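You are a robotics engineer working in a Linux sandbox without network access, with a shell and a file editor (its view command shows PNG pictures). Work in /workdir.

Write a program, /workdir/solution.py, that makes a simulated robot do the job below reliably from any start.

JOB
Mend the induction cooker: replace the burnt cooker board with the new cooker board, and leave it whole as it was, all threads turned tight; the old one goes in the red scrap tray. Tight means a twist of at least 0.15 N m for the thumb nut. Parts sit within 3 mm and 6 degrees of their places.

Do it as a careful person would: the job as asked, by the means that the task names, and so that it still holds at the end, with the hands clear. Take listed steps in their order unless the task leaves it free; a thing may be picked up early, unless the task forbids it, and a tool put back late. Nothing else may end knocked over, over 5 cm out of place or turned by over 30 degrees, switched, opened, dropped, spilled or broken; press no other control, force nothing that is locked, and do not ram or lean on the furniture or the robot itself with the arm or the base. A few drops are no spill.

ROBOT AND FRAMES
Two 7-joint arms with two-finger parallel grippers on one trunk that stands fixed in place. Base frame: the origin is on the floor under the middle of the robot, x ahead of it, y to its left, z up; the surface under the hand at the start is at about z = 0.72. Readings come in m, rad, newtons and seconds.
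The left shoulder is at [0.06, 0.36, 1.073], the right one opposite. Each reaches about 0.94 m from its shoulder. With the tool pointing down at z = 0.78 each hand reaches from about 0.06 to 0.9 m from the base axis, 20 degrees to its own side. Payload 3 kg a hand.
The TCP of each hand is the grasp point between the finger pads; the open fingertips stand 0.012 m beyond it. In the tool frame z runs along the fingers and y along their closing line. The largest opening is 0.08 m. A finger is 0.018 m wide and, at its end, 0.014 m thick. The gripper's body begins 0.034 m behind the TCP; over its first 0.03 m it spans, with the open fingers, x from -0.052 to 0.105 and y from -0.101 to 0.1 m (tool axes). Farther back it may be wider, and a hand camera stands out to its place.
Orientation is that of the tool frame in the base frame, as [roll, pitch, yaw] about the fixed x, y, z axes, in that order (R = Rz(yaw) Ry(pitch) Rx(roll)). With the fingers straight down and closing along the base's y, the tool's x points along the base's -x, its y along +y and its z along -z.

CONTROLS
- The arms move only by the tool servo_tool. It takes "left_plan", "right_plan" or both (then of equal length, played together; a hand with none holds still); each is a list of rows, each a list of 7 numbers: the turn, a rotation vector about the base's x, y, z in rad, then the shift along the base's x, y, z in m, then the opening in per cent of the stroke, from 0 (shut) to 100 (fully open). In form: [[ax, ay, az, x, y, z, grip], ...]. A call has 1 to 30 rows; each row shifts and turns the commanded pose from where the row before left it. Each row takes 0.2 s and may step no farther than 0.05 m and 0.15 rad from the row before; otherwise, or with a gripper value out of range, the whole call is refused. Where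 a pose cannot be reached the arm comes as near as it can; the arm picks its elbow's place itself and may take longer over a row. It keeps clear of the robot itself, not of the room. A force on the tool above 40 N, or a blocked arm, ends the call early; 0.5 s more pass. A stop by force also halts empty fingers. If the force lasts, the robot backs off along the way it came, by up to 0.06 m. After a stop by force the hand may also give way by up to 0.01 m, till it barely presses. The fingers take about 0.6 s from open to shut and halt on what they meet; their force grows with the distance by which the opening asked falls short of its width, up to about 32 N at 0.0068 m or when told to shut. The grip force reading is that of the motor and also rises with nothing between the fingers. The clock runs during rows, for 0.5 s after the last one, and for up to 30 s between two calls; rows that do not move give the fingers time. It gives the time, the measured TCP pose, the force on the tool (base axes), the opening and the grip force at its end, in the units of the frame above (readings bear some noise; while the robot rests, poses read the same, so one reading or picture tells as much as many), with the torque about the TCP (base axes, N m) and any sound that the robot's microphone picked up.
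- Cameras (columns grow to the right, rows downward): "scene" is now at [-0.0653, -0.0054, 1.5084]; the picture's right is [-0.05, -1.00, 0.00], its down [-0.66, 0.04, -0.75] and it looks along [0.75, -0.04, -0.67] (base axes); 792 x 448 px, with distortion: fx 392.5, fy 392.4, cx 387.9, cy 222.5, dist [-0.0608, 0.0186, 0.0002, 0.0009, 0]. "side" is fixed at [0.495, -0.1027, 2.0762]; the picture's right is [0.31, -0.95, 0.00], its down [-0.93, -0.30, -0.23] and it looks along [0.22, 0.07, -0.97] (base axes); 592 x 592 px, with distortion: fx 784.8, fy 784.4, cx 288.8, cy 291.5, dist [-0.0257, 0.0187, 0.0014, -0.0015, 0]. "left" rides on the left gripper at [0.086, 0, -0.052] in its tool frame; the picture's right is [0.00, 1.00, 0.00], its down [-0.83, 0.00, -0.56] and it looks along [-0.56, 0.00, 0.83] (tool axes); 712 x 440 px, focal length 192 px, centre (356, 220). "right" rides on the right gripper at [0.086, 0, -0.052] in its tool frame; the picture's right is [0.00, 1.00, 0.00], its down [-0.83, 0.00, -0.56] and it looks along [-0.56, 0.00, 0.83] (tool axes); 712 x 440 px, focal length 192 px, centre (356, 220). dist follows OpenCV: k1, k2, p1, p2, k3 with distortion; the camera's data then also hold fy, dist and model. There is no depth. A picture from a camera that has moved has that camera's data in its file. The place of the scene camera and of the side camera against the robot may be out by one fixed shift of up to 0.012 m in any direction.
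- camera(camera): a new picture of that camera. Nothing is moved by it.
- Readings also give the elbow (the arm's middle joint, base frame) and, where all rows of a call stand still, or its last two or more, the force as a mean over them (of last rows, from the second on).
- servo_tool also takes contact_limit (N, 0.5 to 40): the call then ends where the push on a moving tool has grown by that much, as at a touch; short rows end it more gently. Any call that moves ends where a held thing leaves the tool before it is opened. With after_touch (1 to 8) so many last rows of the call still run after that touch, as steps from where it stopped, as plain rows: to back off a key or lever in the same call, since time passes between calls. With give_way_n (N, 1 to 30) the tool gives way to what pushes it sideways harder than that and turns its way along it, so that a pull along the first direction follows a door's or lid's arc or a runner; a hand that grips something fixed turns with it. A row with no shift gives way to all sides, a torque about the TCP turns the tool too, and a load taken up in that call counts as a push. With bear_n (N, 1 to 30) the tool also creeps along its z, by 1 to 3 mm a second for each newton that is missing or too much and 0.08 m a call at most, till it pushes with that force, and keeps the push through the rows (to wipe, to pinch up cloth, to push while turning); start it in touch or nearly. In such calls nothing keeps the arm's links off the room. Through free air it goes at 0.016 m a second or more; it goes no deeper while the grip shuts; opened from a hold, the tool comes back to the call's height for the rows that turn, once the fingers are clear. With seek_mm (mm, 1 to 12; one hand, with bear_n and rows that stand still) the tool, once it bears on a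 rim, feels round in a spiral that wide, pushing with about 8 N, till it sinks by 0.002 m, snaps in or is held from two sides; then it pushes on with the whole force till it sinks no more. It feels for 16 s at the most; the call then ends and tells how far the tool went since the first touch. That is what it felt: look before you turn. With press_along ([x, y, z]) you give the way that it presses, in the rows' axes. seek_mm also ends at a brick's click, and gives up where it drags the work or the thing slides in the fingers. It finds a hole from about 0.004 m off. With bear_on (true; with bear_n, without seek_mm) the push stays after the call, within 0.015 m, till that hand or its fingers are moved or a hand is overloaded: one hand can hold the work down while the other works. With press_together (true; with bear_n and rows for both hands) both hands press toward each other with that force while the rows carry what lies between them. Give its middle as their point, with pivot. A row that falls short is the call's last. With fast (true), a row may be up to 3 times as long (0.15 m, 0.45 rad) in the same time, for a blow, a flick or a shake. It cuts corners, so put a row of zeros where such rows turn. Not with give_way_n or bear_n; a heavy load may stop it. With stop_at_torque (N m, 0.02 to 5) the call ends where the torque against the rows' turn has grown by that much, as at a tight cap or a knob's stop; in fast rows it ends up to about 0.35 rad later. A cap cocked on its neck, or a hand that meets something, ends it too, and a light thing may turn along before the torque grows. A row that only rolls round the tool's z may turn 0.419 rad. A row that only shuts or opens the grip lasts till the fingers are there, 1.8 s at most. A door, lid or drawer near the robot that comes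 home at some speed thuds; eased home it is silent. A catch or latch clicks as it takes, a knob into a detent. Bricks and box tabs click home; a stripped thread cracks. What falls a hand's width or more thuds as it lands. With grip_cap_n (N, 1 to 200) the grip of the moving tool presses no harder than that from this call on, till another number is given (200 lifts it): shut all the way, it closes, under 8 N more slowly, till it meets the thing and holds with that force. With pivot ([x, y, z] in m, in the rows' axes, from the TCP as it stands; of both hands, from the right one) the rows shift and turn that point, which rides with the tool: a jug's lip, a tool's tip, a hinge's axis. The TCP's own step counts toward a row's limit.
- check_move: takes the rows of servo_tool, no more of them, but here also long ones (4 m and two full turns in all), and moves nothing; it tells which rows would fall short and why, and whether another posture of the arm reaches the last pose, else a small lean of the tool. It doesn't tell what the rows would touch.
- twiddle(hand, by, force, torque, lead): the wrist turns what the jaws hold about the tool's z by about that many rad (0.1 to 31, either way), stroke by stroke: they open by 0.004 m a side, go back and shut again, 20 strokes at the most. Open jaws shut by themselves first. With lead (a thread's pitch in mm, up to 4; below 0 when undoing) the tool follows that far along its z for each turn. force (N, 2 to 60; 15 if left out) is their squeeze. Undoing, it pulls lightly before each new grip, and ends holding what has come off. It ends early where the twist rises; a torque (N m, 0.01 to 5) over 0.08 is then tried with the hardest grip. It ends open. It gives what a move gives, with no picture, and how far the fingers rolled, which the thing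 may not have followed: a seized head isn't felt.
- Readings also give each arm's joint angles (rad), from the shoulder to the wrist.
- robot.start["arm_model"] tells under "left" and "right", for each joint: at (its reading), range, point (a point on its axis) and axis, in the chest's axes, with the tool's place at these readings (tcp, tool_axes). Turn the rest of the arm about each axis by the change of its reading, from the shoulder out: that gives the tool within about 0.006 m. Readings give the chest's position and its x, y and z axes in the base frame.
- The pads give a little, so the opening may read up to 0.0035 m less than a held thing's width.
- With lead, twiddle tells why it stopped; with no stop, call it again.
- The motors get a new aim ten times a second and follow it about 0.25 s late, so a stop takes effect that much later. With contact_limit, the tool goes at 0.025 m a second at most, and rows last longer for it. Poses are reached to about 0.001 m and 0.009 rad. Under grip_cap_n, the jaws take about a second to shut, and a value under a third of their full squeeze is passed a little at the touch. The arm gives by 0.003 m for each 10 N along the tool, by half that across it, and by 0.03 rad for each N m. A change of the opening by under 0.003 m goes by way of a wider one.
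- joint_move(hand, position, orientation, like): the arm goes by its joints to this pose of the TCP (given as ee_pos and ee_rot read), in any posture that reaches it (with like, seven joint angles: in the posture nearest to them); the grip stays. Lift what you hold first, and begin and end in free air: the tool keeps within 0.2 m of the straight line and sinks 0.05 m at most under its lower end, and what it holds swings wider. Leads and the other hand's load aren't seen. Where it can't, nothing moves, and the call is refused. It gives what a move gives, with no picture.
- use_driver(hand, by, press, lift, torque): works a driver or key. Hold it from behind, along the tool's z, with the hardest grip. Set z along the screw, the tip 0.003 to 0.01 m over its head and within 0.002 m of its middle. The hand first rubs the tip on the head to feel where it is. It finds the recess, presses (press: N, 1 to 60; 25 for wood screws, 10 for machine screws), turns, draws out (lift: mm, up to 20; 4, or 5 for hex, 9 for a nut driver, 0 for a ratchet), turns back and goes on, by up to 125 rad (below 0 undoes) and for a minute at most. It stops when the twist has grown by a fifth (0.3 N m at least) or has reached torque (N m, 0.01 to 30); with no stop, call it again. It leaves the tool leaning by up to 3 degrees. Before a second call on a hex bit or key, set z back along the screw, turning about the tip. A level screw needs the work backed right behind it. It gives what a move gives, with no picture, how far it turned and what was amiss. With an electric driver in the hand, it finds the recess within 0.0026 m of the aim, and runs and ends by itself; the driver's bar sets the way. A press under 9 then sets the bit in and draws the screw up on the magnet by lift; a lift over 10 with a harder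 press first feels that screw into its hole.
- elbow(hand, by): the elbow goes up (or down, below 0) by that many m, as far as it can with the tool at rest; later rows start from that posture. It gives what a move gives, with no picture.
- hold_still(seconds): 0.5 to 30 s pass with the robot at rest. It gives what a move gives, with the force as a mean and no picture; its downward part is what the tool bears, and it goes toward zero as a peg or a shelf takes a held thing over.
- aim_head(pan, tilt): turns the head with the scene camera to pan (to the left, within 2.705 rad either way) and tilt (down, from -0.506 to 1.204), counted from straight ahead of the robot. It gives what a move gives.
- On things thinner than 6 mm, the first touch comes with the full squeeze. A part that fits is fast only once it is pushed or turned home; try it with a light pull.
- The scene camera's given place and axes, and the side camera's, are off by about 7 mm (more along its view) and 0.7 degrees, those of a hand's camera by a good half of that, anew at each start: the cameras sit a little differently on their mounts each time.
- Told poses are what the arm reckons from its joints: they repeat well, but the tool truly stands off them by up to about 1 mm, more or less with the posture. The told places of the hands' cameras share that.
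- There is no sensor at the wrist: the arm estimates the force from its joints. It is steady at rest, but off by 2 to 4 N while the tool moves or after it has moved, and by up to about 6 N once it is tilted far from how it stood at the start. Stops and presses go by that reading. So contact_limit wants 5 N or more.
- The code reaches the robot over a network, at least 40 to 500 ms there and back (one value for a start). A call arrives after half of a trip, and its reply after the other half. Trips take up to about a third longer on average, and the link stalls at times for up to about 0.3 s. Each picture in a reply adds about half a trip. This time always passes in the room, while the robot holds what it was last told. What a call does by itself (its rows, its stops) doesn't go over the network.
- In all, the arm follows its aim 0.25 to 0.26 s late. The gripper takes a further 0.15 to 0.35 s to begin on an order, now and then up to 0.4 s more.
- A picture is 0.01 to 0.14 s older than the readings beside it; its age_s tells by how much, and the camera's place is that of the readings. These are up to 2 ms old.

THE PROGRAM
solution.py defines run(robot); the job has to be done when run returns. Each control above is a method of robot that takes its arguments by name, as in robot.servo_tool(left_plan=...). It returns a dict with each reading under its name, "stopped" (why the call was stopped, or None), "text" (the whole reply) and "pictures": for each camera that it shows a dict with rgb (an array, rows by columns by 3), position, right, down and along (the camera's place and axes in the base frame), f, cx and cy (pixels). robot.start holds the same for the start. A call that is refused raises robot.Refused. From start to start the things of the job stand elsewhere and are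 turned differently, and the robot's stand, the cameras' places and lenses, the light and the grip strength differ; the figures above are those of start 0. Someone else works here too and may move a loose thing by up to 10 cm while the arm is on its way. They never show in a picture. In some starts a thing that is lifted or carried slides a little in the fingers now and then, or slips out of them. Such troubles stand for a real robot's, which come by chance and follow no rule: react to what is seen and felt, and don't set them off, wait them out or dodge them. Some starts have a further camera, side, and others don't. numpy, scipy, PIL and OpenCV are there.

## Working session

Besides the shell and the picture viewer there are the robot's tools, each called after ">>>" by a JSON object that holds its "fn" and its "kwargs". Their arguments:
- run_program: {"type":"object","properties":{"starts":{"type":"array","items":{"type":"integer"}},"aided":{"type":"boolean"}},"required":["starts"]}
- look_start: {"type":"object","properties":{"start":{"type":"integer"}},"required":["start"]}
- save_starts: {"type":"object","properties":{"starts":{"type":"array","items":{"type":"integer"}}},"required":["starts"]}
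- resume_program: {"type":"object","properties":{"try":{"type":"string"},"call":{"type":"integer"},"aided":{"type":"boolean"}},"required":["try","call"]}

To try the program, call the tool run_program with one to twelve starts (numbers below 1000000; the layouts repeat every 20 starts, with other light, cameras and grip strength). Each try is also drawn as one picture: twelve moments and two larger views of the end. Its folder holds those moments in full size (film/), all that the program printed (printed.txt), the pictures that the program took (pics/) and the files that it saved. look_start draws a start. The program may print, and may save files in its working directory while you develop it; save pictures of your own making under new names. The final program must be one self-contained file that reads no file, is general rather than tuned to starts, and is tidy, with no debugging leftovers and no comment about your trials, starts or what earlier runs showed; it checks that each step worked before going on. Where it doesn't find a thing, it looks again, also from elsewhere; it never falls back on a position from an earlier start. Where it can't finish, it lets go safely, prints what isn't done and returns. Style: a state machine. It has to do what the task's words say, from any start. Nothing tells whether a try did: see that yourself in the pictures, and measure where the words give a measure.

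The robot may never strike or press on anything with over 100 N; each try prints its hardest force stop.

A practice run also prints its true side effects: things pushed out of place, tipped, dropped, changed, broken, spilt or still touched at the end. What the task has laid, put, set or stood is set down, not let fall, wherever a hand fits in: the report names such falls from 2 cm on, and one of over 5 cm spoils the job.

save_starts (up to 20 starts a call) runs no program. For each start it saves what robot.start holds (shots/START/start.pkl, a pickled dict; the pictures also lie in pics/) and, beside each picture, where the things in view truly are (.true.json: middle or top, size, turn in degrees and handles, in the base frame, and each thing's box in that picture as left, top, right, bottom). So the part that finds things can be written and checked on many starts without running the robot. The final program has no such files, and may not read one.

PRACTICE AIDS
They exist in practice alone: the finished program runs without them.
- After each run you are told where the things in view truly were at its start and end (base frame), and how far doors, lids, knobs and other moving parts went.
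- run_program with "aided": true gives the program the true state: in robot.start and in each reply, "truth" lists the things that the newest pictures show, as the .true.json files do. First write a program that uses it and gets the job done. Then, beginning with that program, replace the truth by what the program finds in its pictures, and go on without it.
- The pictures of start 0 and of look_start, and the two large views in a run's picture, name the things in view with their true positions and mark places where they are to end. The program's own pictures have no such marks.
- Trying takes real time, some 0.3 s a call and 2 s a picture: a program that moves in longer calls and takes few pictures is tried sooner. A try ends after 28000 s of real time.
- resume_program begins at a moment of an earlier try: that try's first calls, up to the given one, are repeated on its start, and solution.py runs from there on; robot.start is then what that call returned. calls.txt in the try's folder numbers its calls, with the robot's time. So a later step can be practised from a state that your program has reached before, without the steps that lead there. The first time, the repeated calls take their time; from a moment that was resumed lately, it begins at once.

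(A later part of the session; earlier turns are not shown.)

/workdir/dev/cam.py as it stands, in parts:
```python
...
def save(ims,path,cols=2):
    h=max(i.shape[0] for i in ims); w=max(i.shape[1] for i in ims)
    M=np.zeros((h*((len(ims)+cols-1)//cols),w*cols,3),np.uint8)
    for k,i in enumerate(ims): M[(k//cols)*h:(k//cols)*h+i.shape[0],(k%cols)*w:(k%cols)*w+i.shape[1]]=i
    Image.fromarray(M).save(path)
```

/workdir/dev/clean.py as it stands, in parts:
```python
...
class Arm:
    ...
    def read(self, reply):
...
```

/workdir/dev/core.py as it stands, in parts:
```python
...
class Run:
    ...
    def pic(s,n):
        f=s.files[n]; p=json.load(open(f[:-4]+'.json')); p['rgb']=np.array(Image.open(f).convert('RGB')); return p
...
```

>>> {"fn": "run_program", "kwargs": {"starts": [41,43,47,58,62,64,66,67,70,74,76,79], "aided": true}}

```text
start 41: the program ran to its end; ended at 1105 s after 634 calls; force stops 0; side effects: none; picture: runs/022_start41/film.png
truly, at the start (base frame, m): new cooker board middle [0.671, -0.246, 0.741], turned -165.0 degrees; heating coil middle [0.757, 0.01, 0.769], turned -90.0 degrees; thumb nut middle [0.808, -0.069, 0.772], turned -90.0 degrees; thumb nut middle [0.808, 0.089, 0.772], turned -90.0 degrees; thumb nut middle [0.663, 0.01, 0.772], turned -90.0 degrees; burnt cooker board middle [0.815, 0.01, 0.744], turned -90.0 degrees; scrap top [0.814, 0.326, 0.724], turned -59.0 degrees; spare board pad middle [0.771, -0.232, 0.725], turned -88.0 degrees; opened induction cooker middle [0.745, 0.01, 0.745], turned -90.0 degrees; red scrap tray middle [0.814, 0.326, 0.731], turned -59.0 degrees
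truly, at the end (base frame, m): new cooker board middle [0.809, 0.009, 0.744], turned -89.0 degrees; heating coil middle [0.752, 0.008, 0.769], turned -89.0 degrees; thumb nut middle [0.803, -0.07, 0.772], turned -5.0 degrees; thumb nut middle [0.801, 0.088, 0.772], turned 2.0 degrees; thumb nut middle [0.657, 0.007, 0.772], turned 4.0 degrees; burnt cooker board middle [0.813, 0.323, 0.738], turned -60.0 degrees; scrap top [0.814, 0.326, 0.724], turned -59.0 degrees; spare board pad middle [0.771, -0.232, 0.725], turned -88.0 degrees; red scrap tray middle [0.814, 0.326, 0.731], turned -59.0 degrees
DROP burnt board 8 17 #237
While trying to put the burnt board in the tray: practice drop [t=455 #238]
DROP new board 12 16 #280
While trying to put the new board in its seat: practice drop [t=526 #281]
The cooker is mended. [t=1105 #634]

start 43: the program ran to its end; ended at 1249 s after 676 calls; force stops 0; side effects: none; picture: runs/022_start43/film.png
truly, at the start (base frame, m): new cooker board middle [0.741, -0.214, 0.744], turned 75.0 degrees; heating coil middle [0.757, 0.01, 0.769], turned -90.0 degrees; thumb nut middle [0.808, -0.069, 0.772], turned -90.0 degrees; thumb nut middle [0.808, 0.089, 0.772], turned -90.0 degrees; thumb nut middle [0.663, 0.01, 0.772], turned -90.0 degrees; burnt cooker board middle [0.815, 0.01, 0.744], turned -90.0 degrees; scrap top [0.779, 0.312, 0.724], turned -84.0 degrees; red scrap tray middle [0.779, 0.312, 0.731], turned -84.0 degrees; spare board pad middle [0.798, -0.228, 0.725], turned -72.0 degrees; opened induction cooker middle [0.745, 0.01, 0.745], turned -90.0 degrees
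truly, at the end (base frame, m): new cooker board middle [0.809, 0.005, 0.744], turned -91.0 degrees; heating coil middle [0.752, 0.005, 0.769], turned -90.0 degrees; thumb nut middle [0.802, -0.074, 0.772], turned 1.0 degrees; thumb nut middle [0.803, 0.083, 0.772], turned -12.0 degrees; thumb nut middle [0.658, 0.006, 0.772], turned 2.0 degrees; burnt cooker board middle [0.778, 0.31, 0.738], turned -83.0 degrees; scrap top [0.779, 0.312, 0.724], turned -84.0 degrees; red scrap tray middle [0.779, 0.312, 0.731], turned -84.0 degrees; spare board pad middle [0.798, -0.228, 0.725], turned -72.0 degrees
DROP burnt board 14 18 #239
While trying to put the burnt board in the tray: practice drop [t=484 #240]
DROP new board 16 24 #285
While trying to put the new board in its seat: practice drop [t=560 #286]
DROP coil 8 26 #351
While trying to put the coil in its seat: practice drop [t=674 #352]
The cooker is mended. [t=1249 #676]

start 47: the program ran to its end; ended at 1350 s after 697 calls; force stops 0; side effects: none; picture: runs/022_start47/film.png
truly, at the start (base frame, m): new cooker board middle [0.798, -0.409, 0.743], turned 52.0 degrees; heating coil middle [0.757, -0.09, 0.769], turned -90.0 degrees; thumb nut middle [0.808, -0.169, 0.772], turned -90.0 degrees; thumb nut middle [0.808, -0.011, 0.772], turned -90.0 degrees; thumb nut middle [0.663, -0.09, 0.772], turned -90.0 degrees; burnt cooker board middle [0.815, -0.09, 0.744], turned -90.0 degrees; scrap top [0.764, 0.21, 0.724], turned -55.0 degrees; red scrap tray middle [0.764, 0.21, 0.731], turned -55.0 degrees; opened induction cooker middle [0.745, -0.09, 0.745], turned -90.0 degrees; spare board pad middle [0.844, -0.335, 0.725], turned -110.0 degrees
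truly, at the end (base frame, m): new cooker board middle [0.808, -0.095, 0.744], turned -90.0 degrees; heating coil middle [0.751, -0.095, 0.769], turned -90.0 degrees; thumb nut middle [0.802, -0.174, 0.772], turned 1.0 degrees; thumb nut middle [0.802, -0.016, 0.772], turned -1.0 degrees; thumb nut middle [0.657, -0.094, 0.772], turned 153.0 degrees; burnt cooker board middle [0.766, 0.209, 0.738], turned -55.0 degrees; scrap top [0.765, 0.21, 0.724], turned -55.0 degrees; red scrap tray middle [0.765, 0.21, 0.731], turned -55.0 degrees; spare board pad middle [0.844, -0.335, 0.725], turned -110.0 degrees; opened induction cooker middle [0.739, -0.095, 0.745], turned -90.0 degrees
DROP burnt board 0 2 #247
While trying to put the burnt board in the tray: practice drop [t=517 #248]
DROP new board 10 24 #269
While trying to put the new board in its seat: practice drop [t=557 #270]
DROP coil 11 25 #335
While trying to put the coil in its seat: practice drop [t=680 #336]
DROP front thumb nut 21 28 #485
While trying to set the front thumb nut on its thread: practice drop [t=946 #486]
The cooker is mended. [t=1350 #697]

start 58: the program ran to its end; ended at 1265 s after 680 calls; force stops 0; side effects: none; picture: runs/022_start58/film.png
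truly, at the start (base frame, m): new cooker board middle [0.798, -0.226, 0.744], turned 95.0 degrees; heating coil middle [0.757, 0.01, 0.769], turned -90.0 degrees; thumb nut middle [0.808, -0.069, 0.772], turned -90.0 degrees; thumb nut middle [0.808, 0.089, 0.772], turned -90.0 degrees; thumb nut middle [0.663, 0.01, 0.772], turned -90.0 degrees; burnt cooker board middle [0.815, 0.01, 0.744], turned -90.0 degrees; scrap top [0.763, 0.312, 0.724], turned -86.0 degrees; red scrap tray middle [0.763, 0.312, 0.731], turned -86.0 degrees; spare board pad middle [0.829, -0.222, 0.725], turned -96.0 degrees; opened induction cooker middle [0.745, 0.01, 0.745], turned -90.0 degrees
truly, at the end (base frame, m): new cooker board middle [0.809, 0.006, 0.744], turned -90.0 degrees; heating coil middle [0.752, 0.006, 0.769], turned -90.0 degrees; thumb nut middle [0.802, -0.074, 0.772], turned -44.0 degrees; thumb nut middle [0.803, 0.084, 0.772], turned 124.0 degrees; thumb nut middle [0.658, 0.006, 0.772], turned 18.0 degrees; burnt cooker board middle [0.758, 0.311, 0.738], turned -86.0 degrees; scrap top [0.763, 0.312, 0.724], turned -86.0 degrees; red scrap tray middle [0.763, 0.312, 0.731], turned -86.0 degrees; spare board pad middle [0.829, -0.222, 0.725], turned -96.0 degrees
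DROP right thumb nut 5 22 #91
While trying to unscrew the right thumb nut: practice drop [t=181 #92]
While trying to lay the fallen right thumb nut aside: the right thumb nut lies where the fingers cannot get at it [t=202 #105]
DROP left thumb nut 2 8 #203
While trying to unscrew the left thumb nut: practice drop [t=413 #204]
DROP burnt board 11 17 #274
While trying to put the burnt board in the tray: practice drop [t=543 #275]
DROP front thumb nut 5 28 #460
While trying to set the front thumb nut on its thread: practice drop [t=874 #461]
The cooker is mended. [t=1265 #680]

start 62: the program ran to its end; ended at 1195 s after 642 calls; force stops 0; side effects: none; picture: runs/022_start62/film.png
truly, at the start (base frame, m): new cooker board middle [0.727, -0.207, 0.744], turned 62.0 degrees; heating coil middle [0.757, 0.01, 0.769], turned -90.0 degrees; thumb nut middle [0.808, -0.069, 0.772], turned -90.0 degrees; thumb nut middle [0.808, 0.089, 0.772], turned -90.0 degrees; thumb nut middle [0.663, 0.01, 0.772], turned -90.0 degrees; burnt cooker board middle [0.815, 0.01, 0.744], turned -90.0 degrees; scrap top [0.832, 0.306, 0.724], turned -113.0 degrees; spare board pad middle [0.783, -0.253, 0.725], turned -92.0 degrees; opened induction cooker middle [0.745, 0.01, 0.745], turned -90.0 degrees; red scrap tray middle [0.832, 0.306, 0.731], turned -113.0 degrees
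truly, at the end (base frame, m): new cooker board middle [0.809, 0.009, 0.744], turned -90.0 degrees; heating coil middle [0.752, 0.008, 0.769], turned -91.0 degrees; thumb nut middle [0.801, -0.07, 0.772], turned -9.0 degrees; thumb nut middle [0.803, 0.087, 0.772], turned 0.0 degrees; thumb nut middle [0.657, 0.01, 0.772], turned 11.0 degrees; burnt cooker board middle [0.833, 0.304, 0.738], turned 67.0 degrees; scrap top [0.832, 0.306, 0.724], turned -113.0 degrees; spare board pad middle [0.783, -0.253, 0.725], turned -92.0 degrees; red scrap tray middle [0.832, 0.306, 0.731], turned -113.0 degrees
DROP burnt board 4 25 #241
While trying to put the burnt board in the tray: practice drop [t=474 #242]
DROP coil 0 19 #335
While trying to put the coil in its seat: practice drop [t=653 #336]
DROP front thumb nut 5 28 #459
While trying to set the front thumb nut on its thread: practice drop [t=865 #460]
The cooker is mended. [t=1195 #642]

start 64: the program ran to its end; ended at 1108 s after 631 calls; force stops 0; side effects: none; picture: runs/022_start64/film.png
truly, at the start (base frame, m): new cooker board middle [0.816, -0.296, 0.744], turned 33.0 degrees; heating coil middle [0.757, 0.01, 0.769], turned -90.0 degrees; thumb nut middle [0.808, -0.069, 0.772], turned -90.0 degrees; thumb nut middle [0.808, 0.089, 0.772], turned -90.0 degrees; thumb nut middle [0.663, 0.01, 0.772], turned -90.0 degrees; burnt cooker board middle [0.815, 0.01, 0.744], turned -90.0 degrees; scrap top [0.803, 0.277, 0.724], turned -101.0 degrees; red scrap tray middle [0.803, 0.277, 0.731], turned -101.0 degrees; spare board pad middle [0.789, -0.257, 0.725], turned -108.0 degrees; opened induction cooker middle [0.745, 0.01, 0.745], turned -90.0 degrees
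truly, at the end (base frame, m): new cooker board middle [0.813, 0.01, 0.744], turned -89.0 degrees; heating coil middle [0.757, 0.009, 0.769], turned -89.0 degrees; thumb nut middle [0.808, -0.069, 0.772], turned 29.0 degrees; thumb nut middle [0.806, 0.088, 0.772], turned -11.0 degrees; thumb nut middle [0.662, 0.008, 0.772], turned 1.0 degrees; burnt cooker board middle [0.803, 0.277, 0.738], turned -101.0 degrees; scrap top [0.803, 0.277, 0.724], turned -101.0 degrees; spare board pad middle [0.789, -0.257, 0.725], turned -108.0 degrees; red scrap tray middle [0.803, 0.277, 0.731], turned -101.0 degrees
DROP right thumb nut 15 22 #93
While trying to unscrew the right thumb nut: practice drop [t=175 #94]
DROP burnt board 2 15 #237
While trying to put the burnt board in the tray: practice drop [t=447 #238]
DROP new board 14 18 #305
While trying to put the new board in its seat: practice drop [t=561 #306]
The cooker is mended. [t=1108 #631]

start 66: the program ran to its end; ended at 1182 s after 660 calls; force stops 0; side effects: none; picture: runs/022_start66/film.png
truly, at the start (base frame, m): new cooker board middle [0.704, -0.253, 0.741], turned -94.0 degrees; heating coil middle [0.757, 0.01, 0.769], turned -90.0 degrees; thumb nut middle [0.808, -0.069, 0.772], turned -90.0 degrees; thumb nut middle [0.808, 0.089, 0.772], turned -90.0 degrees; thumb nut middle [0.663, 0.01, 0.772], turned -90.0 degrees; burnt cooker board middle [0.815, 0.01, 0.744], turned -90.0 degrees; scrap top [0.811, 0.334, 0.724], turned -81.0 degrees; opened induction cooker middle [0.745, 0.01, 0.745], turned -90.0 degrees; red scrap tray middle [0.811, 0.334, 0.731], turned -81.0 degrees; spare board pad middle [0.798, -0.245, 0.725], turned -82.0 degrees
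truly, at the end (base frame, m): new cooker board middle [0.809, 0.006, 0.744], turned -90.0 degrees; heating coil middle [0.752, 0.006, 0.769], turned -90.0 degrees; thumb nut middle [0.803, -0.073, 0.772], turned -6.0 degrees; thumb nut middle [0.803, 0.085, 0.772], turned 111.0 degrees; thumb nut middle [0.658, 0.006, 0.772], turned 112.0 degrees; burnt cooker board middle [0.808, 0.332, 0.738], turned -81.0 degrees; scrap top [0.811, 0.334, 0.724], turned -81.0 degrees; red scrap tray middle [0.811, 0.334, 0.731], turned -81.0 degrees; spare board pad middle [0.798, -0.245, 0.725], turned -82.0 degrees
DROP front thumb nut 3 23 #146
While trying to unscrew the front thumb nut: practice drop [t=297 #147]
DROP left thumb nut 3 8 #218
While trying to unscrew the left thumb nut: practice drop [t=441 #219]
DROP new board 10 16 #281
While trying to put the new board in its seat: practice drop [t=548 #282]
While trying to set the front thumb nut on its thread: stopped in row 8 (right hand): the held thing left the tool [t=819 #445]
The cooker is mended. [t=1182 #660]

start 67: the program ran to its end; ended at 1123 s after 644 calls; force stops 0; side effects: none; picture: runs/022_start67/film.png
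truly, at the start (base frame, m): new cooker board middle [0.798, -0.409, 0.743], turned 52.0 degrees; heating coil middle [0.757, -0.09, 0.769], turned -90.0 degrees; thumb nut middle [0.808, -0.169, 0.772], turned -90.0 degrees; thumb nut middle [0.808, -0.011, 0.772], turned -90.0 degrees; thumb nut middle [0.663, -0.09, 0.772], turned -90.0 degrees; burnt cooker board middle [0.815, -0.09, 0.744], turned -90.0 degrees; scrap top [0.764, 0.21, 0.724], turned -55.0 degrees; red scrap tray middle [0.764, 0.21, 0.731], turned -55.0 degrees; opened induction cooker middle [0.745, -0.09, 0.745], turned -90.0 degrees; spare board pad middle [0.844, -0.335, 0.725], turned -110.0 degrees
truly, at the end (base frame, m): new cooker board middle [0.811, -0.092, 0.744], turned -90.0 degrees; heating coil middle [0.754, -0.092, 0.769], turned -90.0 degrees; thumb nut middle [0.805, -0.171, 0.772], turned 6.0 degrees; thumb nut middle [0.805, -0.013, 0.772], turned 1.0 degrees; thumb nut middle [0.66, -0.092, 0.772], turned -2.0 degrees; burnt cooker board middle [0.759, 0.191, 0.738], turned -60.0 degrees; scrap top [0.764, 0.21, 0.724], turned -55.0 degrees; red scrap tray middle [0.764, 0.21, 0.731], turned -55.0 degrees; spare board pad middle [0.844, -0.335, 0.725], turned -110.0 degrees; opened induction cooker middle [0.742, -0.092, 0.745], turned -90.0 degrees
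DROP burnt board 15 18 #247
While trying to put the burnt board in the tray: practice drop [t=465 #248]
DROP new board 8 24 #272
While trying to put the new board in its seat: practice drop [t=502 #273]
While trying to set the front thumb nut on its thread: the front thumb nut is not where it was [t=792 #447]
The cooker is mended. [t=1123 #644]

start 70: the program ran to its end; ended at 1402 s after 617 calls; force stops 0; side effects: none; picture: runs/022_start70/film.png
truly, at the start (base frame, m): new cooker board middle [0.803, -0.297, 0.744], turned 90.0 degrees; heating coil middle [0.757, 0.01, 0.769], turned -90.0 degrees; thumb nut middle [0.808, -0.069, 0.772], turned -90.0 degrees; thumb nut middle [0.808, 0.089, 0.772], turned -90.0 degrees; thumb nut middle [0.663, 0.01, 0.772], turned -90.0 degrees; burnt cooker board middle [0.815, 0.01, 0.744], turned -90.0 degrees; scrap top [0.808, 0.285, 0.724], turned -57.0 degrees; spare board pad middle [0.785, -0.233, 0.725], turned -70.0 degrees; opened induction cooker middle [0.745, 0.01, 0.745], turned -90.0 degrees; red scrap tray middle [0.808, 0.285, 0.731], turned -57.0 degrees
truly, at the end (base frame, m): new cooker board middle [0.815, 0.009, 0.744], turned -90.0 degrees; heating coil middle [0.649, 0.445, 0.73], turned -90.0 degrees; thumb nut middle [0.645, -0.203, 0.727], turned -134.0 degrees; thumb nut middle [0.783, 0.086, 0.734], turned 48.0 degrees; thumb nut middle [0.625, -0.151, 0.727], turned -68.0 degrees; burnt cooker board middle [0.804, 0.281, 0.738], turned -57.0 degrees; scrap top [0.808, 0.285, 0.724], turned -57.0 degrees; spare board pad middle [0.785, -0.233, 0.725], turned -70.0 degrees; red scrap tray middle [0.808, 0.285, 0.731], turned -57.0 degrees
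DROP front thumb nut 13 23 #144
While trying to unscrew the front thumb nut: practice drop [t=295 #145]
DROP left thumb nut 3 8 #197
While trying to unscrew the left thumb nut: practice drop [t=402 #198]
While trying to find the left thumb nut: the cooker is not where it was [t=462 #218]
DROP burnt board 11 16 #265
While trying to put the burnt board in the tray: practice drop [t=580 #266]
DROP new board 12 28 #308
While trying to put the new board in its seat: practice drop [t=658 #309]
While trying to set the left thumb nut on its thread: the cooker is not where it was [t=911 #424]
While trying to find the left thumb nut: the cooker is not where it was [t=999 #448]
While trying to lay the fallen left thumb nut aside: the cooker is not where it was [t=1105 #479]
While trying to find the left thumb nut: the cooker is not where it was [t=1188 #503]
While trying to lay the fallen left thumb nut aside: the left thumb nut lies where the fingers cannot get at it [t=1215 #514]
While trying to lay the fallen left thumb nut aside: the hand met something on its way down [t=1275 #549]
While trying to lay the fallen left thumb nut aside: the hand met something on its way down [t=1293 #559]
While trying to lay the fallen left thumb nut aside: the hand met something on its way down [t=1315 #572]
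While trying to lay the fallen left thumb nut aside: the hand met something on its way down [t=1335 #583]
While trying to lay the fallen left thumb nut aside: the hand met something on its way down [t=1353 #593]
While trying to lay the fallen left thumb nut aside: the hand met something on its way down [t=1371 #603]
Not done: lay the fallen left thumb nut aside; put the coil in its seat; set the left thumb nut on its thread; turn the left thumb nut tight; set the front thumb nut on its thread; turn the front thumb nut tight; set the right thumb nut on its thread; turn the right thumb nut tight [t=1402 #617]

start 74: the program ran to its end; ended at 842 s after 380 calls; force stops 0; side effects: none; picture: runs/022_start74/film.png
truly, at the start (base frame, m): new cooker board middle [0.841, -0.205, 0.744], turned -178.0 degrees; heating coil middle [0.757, 0.01, 0.769], turned -90.0 degrees; thumb nut middle [0.808, -0.069, 0.772], turned -90.0 degrees; thumb nut middle [0.808, 0.089, 0.772], turned -90.0 degrees; thumb nut middle [0.663, 0.01, 0.772], turned -90.0 degrees; burnt cooker board middle [0.815, 0.01, 0.744], turned -90.0 degrees; scrap top [0.842, 0.311, 0.724], turned -60.0 degrees; spare board pad middle [0.777, -0.226, 0.725], turned -101.0 degrees; opened induction cooker middle [0.745, 0.01, 0.745], turned -90.0 degrees
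truly, at the end (base frame, m): new cooker board middle [0.841, -0.205, 0.744], turned -178.0 degrees; heating coil middle [0.633, 0.264, 0.73], turned -90.0 degrees; thumb nut middle [0.668, -0.166, 0.727], turned 145.0 degrees; thumb nut middle [0.75, 0.086, 0.734], turned -48.0 degrees; thumb nut middle [0.642, -0.215, 0.727], turned -145.0 degrees; burnt cooker board middle [0.815, 0.008, 0.744], turned -90.0 degrees; scrap top [0.842, 0.311, 0.724], turned -60.0 degrees; spare board pad middle [0.777, -0.226, 0.725], turned -101.0 degrees; red scrap tray middle [0.842, 0.311, 0.731], turned -60.0 degrees
DROP right thumb nut 14 22 #100
While trying to unscrew the right thumb nut: practice drop [t=212 #101]
DROP left thumb nut 0 8 #208
While trying to unscrew the left thumb nut: practice drop [t=444 #209]
While trying to find the left thumb nut: the left thumb nut is not to be seen [t=636 #265]
DROP coil 3 11 #276
While trying to lift out the coil: practice drop [t=661 #277]
While trying to lay the fallen left thumb nut aside: the left thumb nut lies where the fingers cannot get at it [t=720 #309]
While trying to lay the fallen left thumb nut aside: the left thumb nut lies where the fingers cannot get at it [t=733 #317]
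While trying to lay the fallen left thumb nut aside: the left thumb nut lies where the fingers cannot get at it [t=746 #325]
While trying to lay the fallen left thumb nut aside: the left thumb nut lies where the fingers cannot get at it [t=760 #334]
While trying to lay the fallen left thumb nut aside: the left thumb nut lies where the fingers cannot get at it [t=777 #345]
While trying to lay the fallen left thumb nut aside: the left thumb nut lies where the fingers cannot get at it [t=794 #356]
While trying to lay the fallen left thumb nut aside: the left thumb nut lies where the fingers cannot get at it [t=809 #365]
Not done: find the left thumb nut; put the burnt board in the tray; put the new board in its seat; put the coil in its seat; set the left thumb nut on its thread; turn the left thumb nut tight; set the front thumb nut on its thread; turn the front thumb nut tight; set the right thumb nut on its thread; turn the right thumb nut tight [t=842 #380]

start 76: the program ran to its end; ended at 1136 s after 660 calls; force stops 0; side effects: none; picture: runs/022_start76/film.png
truly, at the start (base frame, m): new cooker board middle [0.724, -0.247, 0.743], turned 15.0 degrees; heating coil middle [0.757, 0.01, 0.769], turned -90.0 degrees; thumb nut middle [0.808, -0.069, 0.772], turned -90.0 degrees; thumb nut middle [0.808, 0.089, 0.772], turned -90.0 degrees; thumb nut middle [0.663, 0.01, 0.772], turned -90.0 degrees; burnt cooker board middle [0.815, 0.01, 0.744], turned -90.0 degrees; scrap top [0.777, 0.325, 0.724], turned -85.0 degrees; red scrap tray middle [0.777, 0.325, 0.731], turned -85.0 degrees; opened induction cooker middle [0.745, 0.01, 0.745], turned -90.0 degrees; spare board pad middle [0.817, -0.24, 0.725], turned -120.0 degrees
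truly, at the end (base frame, m): new cooker board middle [0.811, 0.007, 0.744], turned -90.0 degrees; heating coil middle [0.754, 0.007, 0.769], turned -90.0 degrees; thumb nut middle [0.804, -0.072, 0.772], turned -6.0 degrees; thumb nut middle [0.805, 0.086, 0.772], turned -11.0 degrees; thumb nut middle [0.66, 0.008, 0.772], turned 4.0 degrees; burnt cooker board middle [0.78, 0.323, 0.738], turned -87.0 degrees; scrap top [0.777, 0.325, 0.724], turned -85.0 degrees; red scrap tray middle [0.777, 0.325, 0.731], turned -85.0 degrees; spare board pad middle [0.818, -0.241, 0.725], turned -120.0 degrees
DROP burnt board 13 17 #241
While trying to put the burnt board in the tray: practice drop [t=457 #242]
DROP new board 1 18 #288
While trying to put the new board in its seat: practice drop [t=534 #289]
The cooker is mended. [t=1136 #660]

start 79: the program ran to its end; ended at 1220 s after 695 calls; force stops 0; side effects: none; picture: runs/022_start79/film.png
truly, at the start (base frame, m): new cooker board middle [0.685, -0.194, 0.741], turned 86.0 degrees; heating coil middle [0.757, 0.01, 0.769], turned -90.0 degrees; thumb nut middle [0.808, -0.069, 0.772], turned -90.0 degrees; thumb nut middle [0.808, 0.089, 0.772], turned -90.0 degrees; thumb nut middle [0.663, 0.01, 0.772], turned -90.0 degrees; burnt cooker board middle [0.815, 0.01, 0.744], turned -90.0 degrees; scrap top [0.797, 0.314, 0.724], turned -100.0 degrees; opened induction cooker middle [0.745, 0.01, 0.745], turned -90.0 degrees; spare board pad middle [0.769, -0.229, 0.725], turned -92.0 degrees; red scrap tray middle [0.797, 0.314, 0.731], turned -100.0 degrees
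truly, at the end (base frame, m): new cooker board middle [0.811, 0.012, 0.744], turned -89.0 degrees; heating coil middle [0.755, 0.011, 0.769], turned -89.0 degrees; thumb nut middle [0.806, -0.067, 0.772], turned 4.0 degrees; thumb nut middle [0.804, 0.09, 0.772], turned 128.0 degrees; thumb nut middle [0.66, 0.01, 0.772], turned 0.0 degrees; burnt cooker board middle [0.794, 0.299, 0.738], turned -99.0 degrees; scrap top [0.797, 0.314, 0.724], turned -100.0 degrees; red scrap tray middle [0.797, 0.314, 0.731], turned -100.0 degrees; spare board pad middle [0.769, -0.229, 0.725], turned -92.0 degrees
While trying to unscrew the left thumb nut: stopped in row 8 (left hand): the held thing left the tool [t=397 #199]
While trying to unscrew the left thumb nut: stopped in row 23 (left hand): the held thing left the tool [t=434 #222]
DROP coil 8 21 #240
While trying to lift out the coil: practice drop [t=462 #241]
DROP burnt board 14 17 #276
While trying to put the burnt board in the tray: practice drop [t=523 #277]
While trying to set the right thumb nut on its thread: stopped in row 21 (right hand): the held thing left the tool [t=1017 #571]
The cooker is mended. [t=1220 #695]
```

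```bash
cd /workdir && awk '/DROP left/{f=1} f' runs/022_start70/dbg.txt | grep -v 'let_go\|   \. \|see tray\|> locate\|> set_d\|rest_h\|see new\|see burnt\|see coil\|free_spot\|line_up\|insert\|> grip\|lay_down' | cut -c1-150 | head -120
```

```text
 399.1 #197 !!! DROP left thumb nut 3 8
 401.6 #198 !!! While trying to unscrew the left thumb nut: practice drop
 404.3 #200 ===== FIND left thumb nut | LOO LOO LOO MOU MOU LOO LOO LOS drawn 68
 406.0 #202   see left thumb nut False None 0.00/0.77 [197] true(715 85 727 y138 t180)
 409.5 #204   see left thumb nut False (716.7 89.9 726.7 y-102.8 t20.9) 0.53/0.55 [202, 204] true(715 85 727 y138 t180)
 419.6 #206   see left thumb nut False (1013.9 22.2 749.4 y-147.9 t157.7) 0.32/0.55 [202, 204, 206] true(715 85 727 y138 t180)
 429.6 #208   see left thumb nut False None 0.00/0.77 [] true(715 85 727 y138 t180)
 433.1 #210   see left thumb nut False (820.7 -227.3 738.0 y103.0 t28.2) 0.49/0.55 [208, 210] true(715 85 727 y138 t180)
 441.3 #212   see left thumb nut False (820.7 -227.3 738.0 y103.0 t28.2) 0.49/0.55 [208, 210, 212] true(715 85 727 y138 t180)
 448.1 #214   see left thumb nut False None 0.00/0.77 [] true(715 85 727 y138 t180)
 451.6 #216   see left thumb nut False (811.7 -219.2 740.8 y103.1 t26.4) 0.51/0.55 [214, 216] true(715 85 727 y138 t180)
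 462.1 #218   see left thumb nut True (718.5 93.2 732.1 y-149.0 t56.8) 0.57/0.55 [214, 216, 218] true(715 85 727 y138 t180)
 462.1 #218   see cooker False None 0.00/0.50 [218] true(676 9 720 y0 t0)
 462.1 #218 !!! While trying to find the left thumb nut: the cooker is not where it was
 462.1 #218 ===== FIND left thumb nut | LOO LOO LOO MOU MOU LOO LOO LOS drawn 68
 472.3 #220   see left thumb nut False None 0.00/0.77 [] true(715 85 727 y138 t180)
 475.9 #222   see left thumb nut False (716.3 90.6 725.5 y-102.2 t23.1) 0.54/0.55 [220, 222] true(715 85 727 y138 t180)
 484.6 #224   see left thumb nut False (796.0 34.2 726.7 y-159.9 t89.3) 0.44/0.55 [220, 222, 224] true(715 85 727 y138 t180)
 494.5 #226   see left thumb nut False None 0.00/0.77 [] true(715 85 727 y138 t180)
 498.1 #228   see left thumb nut False (559.5 -69.3 742.9 y4.9 t118.3) 0.45/0.55 [226, 228] true(715 85 727 y138 t180)
 507.5 #230   see left thumb nut False (559.5 -69.3 742.9 y4.9 t118.3) 0.45/0.55 [226, 228, 230] true(715 85 727 y138 t180)
 517.7 #232   see left thumb nut False None 0.00/0.77 [] true(715 85 727 y138 t180)
 521.1 #234   see left thumb nut True (823.9 -261.0 724.4 y51.5 t25.8) 0.65/0.55 [232, 234] true(645 -203 720 y-44 t0)
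 521.1 #234 ===== LIFT_OUT coil | LOO LOO LOO MOU MOU LOO LOO LOO drawn 68
 531.6 #238   see cooker True (676.3 9.4 720.0 y-0.2 t0.0) 0.93/0.50 [238] true(676 9 720 y0 t0)
 531.6 #238 < grip_for (687.9 10.1 779.2 y102.3 t179.9) 0.0255 0.0395
 531.6 #238 > pick left coil
 560.3 #254 ===== SCRAP burnt board | LOO LOO LOO MOU LOO LOO LOO LOO drawn 68
 564.9 #258   see cooker True (676.3 9.0 720.3 y-0.2 t0.0) 0.95/0.50 [258] true(676 9 720 y0 t0)
 564.9 #258 < grip_for (747.0 7.4 750.2 y99.5 t179.7) 0.0400 0.0540
 564.9 #258 > pick left burnt board
 575.7 #265 !!! DROP burnt board 11 16
 579.8 #266 !!! While trying to put the burnt board in the tray: practice drop
 582.4 #268 ===== FIND burnt board | LOO LOO LOO LOS LOO LOO LOO LOO drawn 68
 590.0 #272 ===== SCRAP burnt board | LOO LOO LOO STR LOO LOO LOO LOO drawn 68
 603.0 #276 < grip_for (786.4 198.0 764.4 y-172.8 t174.4) 0.0400 0.0540
 603.0 #276 > pick left burnt board
 633.5 #296 ===== SEAT new board | LOO LOO LOO SCR LOO LOO LOO LOO drawn 68
 639.1 #299   see cooker True (675.7 9.6 719.6 y-0.3 t0.0) 0.94/0.50 [299] true(676 9 720 y0 t0)
 641.9 #301 < grip_for (802.1 -296.8 749.9 y-135.3 t179.8) 0.0400 0.0540
 641.9 #301 > pick right new board
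 653.6 #308 !!! DROP new board 12 28
 657.9 #309 !!! While trying to put the new board in its seat: practice drop
 660.6 #311 ===== FIND new board | LOO LOO LOS SCR LOO LOO LOO LOO drawn 68
 662.1 #313 ===== SEAT new board | LOO LOO LOO SCR LOO LOO LOO LOO drawn 68
 666.0 #315   see cooker True (676.1 9.1 719.9 y-0.4 t0.0) 0.93/0.50 [315] true(676 9 720 y0 t0)
 668.9 #317 < grip_for (778.1 -177.9 760.1 y-160.2 t171.4) 0.0400 0.0540
 668.9 #317 > pick right new board
 685.0 #326   see cooker True (676.0 9.5 720.1 y-0.4 t0.0) 0.66/0.50 [326] true(676 9 720 y0 t0)
 689.7 #329   see cooker True (675.7 9.3 720.2 y-0.3 t0.1) 0.78/0.50 [329] true(676 9 720 y0 t0)
 690.9 #331   see cooker True (675.7 9.3 720.3 y-0.3 t0.1) 0.76/0.50 [331] true(676 9 720 y0 t0)
 692.0 #333   see cooker True (675.8 9.4 720.3 y-0.3 t0.1) 0.77/0.50 [333] true(676 9 720 y0 t0)
 693.1 #335   see cooker True (675.6 9.4 720.3 y-0.3 t0.1) 0.77/0.50 [335] true(676 9 720 y0 t0)
 704.6 #340   see cooker True (675.8 8.9 719.8 y-0.3 t0.0) 0.98/0.50 [340] true(676 9 720 y0 t0)
 704.6 #340 ===== SEAT coil | LOO LOO MOU SCR LOO LOO LOO LOO drawn 68
 711.9 #343   see cooker True (676.6 9.6 720.2 y-0.1 t0.1) 0.90/0.50 [343] true(676 9 720 y0 t0)
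 715.0 #345 < grip_for (647.4 443.2 740.8 y65.1 t179.9) 0.0255 0.0395
 715.0 #345 > pick left coil
 729.6 #354   see cooker True (676.4 9.5 720.5 y-0.2 t0.0) 0.92/0.50 [354] true(676 9 720 y0 t0)
 731.8 #357   see cooker True (676.5 9.6 720.1 y-0.2 t0.0) 0.92/0.50 [357] true(676 9 720 y0 t0)
 732.9 #359   see cooker True (676.7 9.3 720.2 y-0.2 t0.1) 0.91/0.50 [359] true(676 9 720 y0 t0)
 734.0 #361   see cooker True (676.6 9.6 720.3 y-0.2 t0.0) 0.91/0.50 [361] true(676 9 720 y0 t0)
 735.1 #363   see cooker True (676.4 9.4 720.0 y-0.2 t0.1) 0.90/0.50 [363] true(676 9 720 y0 t0)
 736.2 #365   see cooker True (676.5 9.5 720.3 y-0.2 t0.0) 0.90/0.50 [365] true(676 9 720 y0 t0)
 748.4 #371   see cooker True (676.8 9.5 719.9 y-0.1 t0.0) 0.92/0.50 [371] true(676 9 720 y0 t0)
 748.4 #371 ===== SCREW_ON left thumb nut | LOO LOO MOU SCR MOU LOO LOO LOO drawn 68
 755.9 #374   see cooker True (676.2 9.2 719.9 y-0.4 t0.0) 0.92/0.50 [374] true(676 9 720 y0 t0)
 759.4 #376   see left thumb nut False None 0.00/0.50 [376] true(645 -203 720 y-44 t0)
 759.4 #376   see left thumb nut False None 0.00/0.77 [] true(645 -203 720 y-44 t0)
 763.0 #378   see left thumb nut False None 0.00/0.55 [376, 378] true(645 -203 720 y-44 t0)
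 769.4 #380   see left thumb nut False None 0.00/0.55 [376, 378, 380] true(645 -203 720 y-44 t0)
 773.2 #382   see left thumb nut False None 0.00/0.77 [] true(645 -203 720 y-44 t0)
 777.9 #385   see left thumb nut False (813.6 181.3 759.3 y-47.2 t150.6) 0.54/0.55 [382, 385] true(645 -203 720 y-44 t0)
 786.9 #387   see left thumb nut False (813.6 181.3 759.3 y-47.2 t150.6) 0.54/0.55 [382, 385, 387] true(645 -203 720 y-44 t0)
 795.3 #389   see left thumb nut False None 0.00/0.77 [] true(645 -203 720 y-44 t0)
 799.9 #392   see left thumb nut False None 0.00/0.55 [389, 392] true(645 -203 720 y-44 t0)
 806.9 #394   see left thumb nut False None 0.00/0.55 [389, 392, 394] true(645 -203 720 y-44 t0)
 812.7 #396   see left thumb nut False None 0.00/0.77 [] true(645 -203 720 y-44 t0)
 816.3 #398   see left thumb nut False (1001.4 -8.6 738.2 y-156.2 t90.1) 0.34/0.55 [396, 398] true(645 -203 720 y-44 t0)
 826.2 #400   see left thumb nut False (1001.4 -8.6 738.2 y-156.2 t90.1) 0.34/0.55 [396, 398, 400] true(645 -203 720 y-44 t0)
 836.3 #402   see left thumb nut False None 0.00/0.77 [] true(645 -203 720 y-44 t0)
 839.9 #404   see left thumb nut False (1014.1 25.6 742.3 y171.7 t133.9) 0.41/0.55 [402, 404] true(645 -203 720 y-44 t0)
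 846.6 #406   see left thumb nut False (845.5 240.6 721.3 y179.5 t53.0) 0.44/0.55 [402, 404, 406] true(645 -203 720 y-44 t0)
 860.2 #409   see left thumb nut False None 0.00/0.77 [] true(645 -203 720 y-44 t0)
 864.6 #411   see left thumb nut False (808.8 234.2 741.9 y153.7 t157.1) 0.45/0.55 [409, 411] true(645 -203 720 y-44 t0)
 874.1 #413   see left thumb nut False (807.7 245.5 734.5 y-58.6 t56.7) 0.42/0.55 [409, 411, 413] true(645 -203 720 y-44 t0)
 881.8 #415   see left thumb nut False None 0.00/0.77 [] true(645 -203 720 y-44 t0)
 885.3 #417   see left thumb nut False (997.5 -15.5 750.7 y171.2 t155.5) 0.35/0.55 [415, 417] true(645 -203 720 y-44 t0)
 896.3 #419   see left thumb nut False (699.7 90.4 748.6 y56.2 t123.3) 0.37/0.55 [415, 417, 419] true(645 -203 720 y-44 t0)
 906.3 #421   see left thumb nut False None 0.00/0.77 [] true(645 -203 720 y-44 t0)
 910.7 #424   see left thumb nut True (715.4 88.7 743.7 y39.9 t179.1) 0.67/0.55 [421, 424] true(715 85 727 y138 t180)
 910.7 #424   see cooker False None 0.00/0.50 [424] true(676 9 720 y0 t0)
 910.7 #424 !!! While trying to set the left thumb nut on its thread: the cooker is not where it was
 910.7 #424 ===== FIND left thumb nut | LOO LOO MOU SCR MOU LOO LOO LOS drawn 68
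 918.9 #426   see left thumb nut False None 0.00/0.77 [] true(715 85 727 y138 t180)
 922.5 #428   see left thumb nut False (577.1 -42.5 736.2 y-155.9 t94.6) 0.24/0.55 [426, 428] true(715 85 727 y138 t180)
 929.4 #430   see left thumb nut False (584.3 57.5 787.3 y-0.6 t119.8) 0.50/0.55 [426, 428, 430] true(715 85 727 y138 t180)
 940.4 #432   see left thumb nut False None 0.00/0.77 [] true(715 85 727 y138 t180)
 944.1 #434   see left thumb nut False (575.0 -18.5 738.1 y179.1 t50.0) 0.49/0.55 [432, 434] true(715 85 727 y138 t180)
 952.3 #436   see left thumb nut False (1009.2 -20.9 740.1 y168.9 t136.5) 0.37/0.55 [432, 434, 436] true(715 85 727 y138 t180)
 962.8 #438   see left thumb nut False None 0.00/0.77 [] true(715 85 727 y138 t180)
 966.4 #440   see left thumb nut False (804.3 240.5 755.1 y82.6 t156.7) 0.44/0.55 [438, 440] true(715 85 727 y138 t180)
 976.2 #442   see left thumb nut False (801.8 246.4 740.3 y-58.7 t57.4) 0.42/0.55 [438, 440, 442] true(715 85 727 y138 t180)
 984.6 #444   see left thumb nut False None 0.00/0.77 [] true(715 85 727 y138 t180)
 988.2 #446   see left thumb nut False (801.8 236.7 736.9 y-29.9 t54.9) 0.48/0.55 [444, 446] true(715 85 727 y138 t180)
 998.6 #448   see left thumb nut True (711.7 90.2 745.0 y-37.0 t160.2) 0.70/0.55 [444, 446, 448] true(715 85 727 y138 t180)
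 998.6 #448   see cooker False None 0.00/0.50 [448] true(676 9 720 y0 t0)
 998.6 #448 !!! While trying to find the left thumb nut: the cooker is not where it was
 998.6 #448 ===== FIND left thumb nut | LOO LOO MOU SCR MOU LOO LOO LOS drawn 68
1010.3 #450   see left thumb nut False None 0.00/0.77 [] true(715 85 727 y138 t180)
1013.9 #452   see left thumb nut True (716.6 91.1 725.6 y-102.2 t22.7) 0.57/0.55 [450, 452] true(715 85 727 y138 t180)
1013.9 #452   see cooker True (677.0 9.2 719.9 y-0.0 t0.1) 0.86/0.50 [452] true(676 9 720 y0 t0)
1013.9 #452 ===== RETRIEVE left thumb nut | LOO LOO MOU SCR MOU LOO LOO STR drawn 68
1024.6 #456   see left thumb nut False None 0.00/0.50 [456] true(715 85 727 y138 t180)
1024.6 #456   see left thumb nut False None 0.00/0.77 [] true(715 85 727 y138 t180)
1030.0 #459   see left thumb nut False (716.9 91.2 725.5 y-102.7 t23.0) 0.52/0.55 [456, 459] true(715 85 727 y138 t180)
1038.2 #461   see left thumb nut False (849.3 253.3 722.6 y52.6 t25.9) 0.32/0.55 [456, 459, 461] true(715 85 727 y138 t180)
1049.3 #463   see left thumb nut False None 0.00/0.77 [] true(715 85 727 y138 t180)
1053.0 #465   see left thumb nut False (560.1 -67.8 743.8 y3.6 t119.0) 0.41/0.55 [463, 465] true(715 85 727 y138 t180)
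1060.2 #467   see left thumb nut False (560.1 -67.8 743.8 y3.6 t119.0) 0.41/0.55 [463, 465, 467] true(715 85 727 y138 t180)
```

```bash
cd /workdir && cat > /tmp/t.py <<'E'
exec(open('dev/core.py').read())
ims=[]
for name,want in (('022_start70',[218,424,514,547]),('022_start74',[305,309])):
    R=Run(name); ns=sorted(R.files)
    ims+=[R.pic(min(ns,key=lambda n:abs(n-w)))['rgb'] for w in want]
Image.fromarray(np.vstack([np.hstack(ims[i:i+2]) for i in (0,2,4)])).save('pics/t.png')
E
python /tmp/t.py
```

```text
(no output)
```

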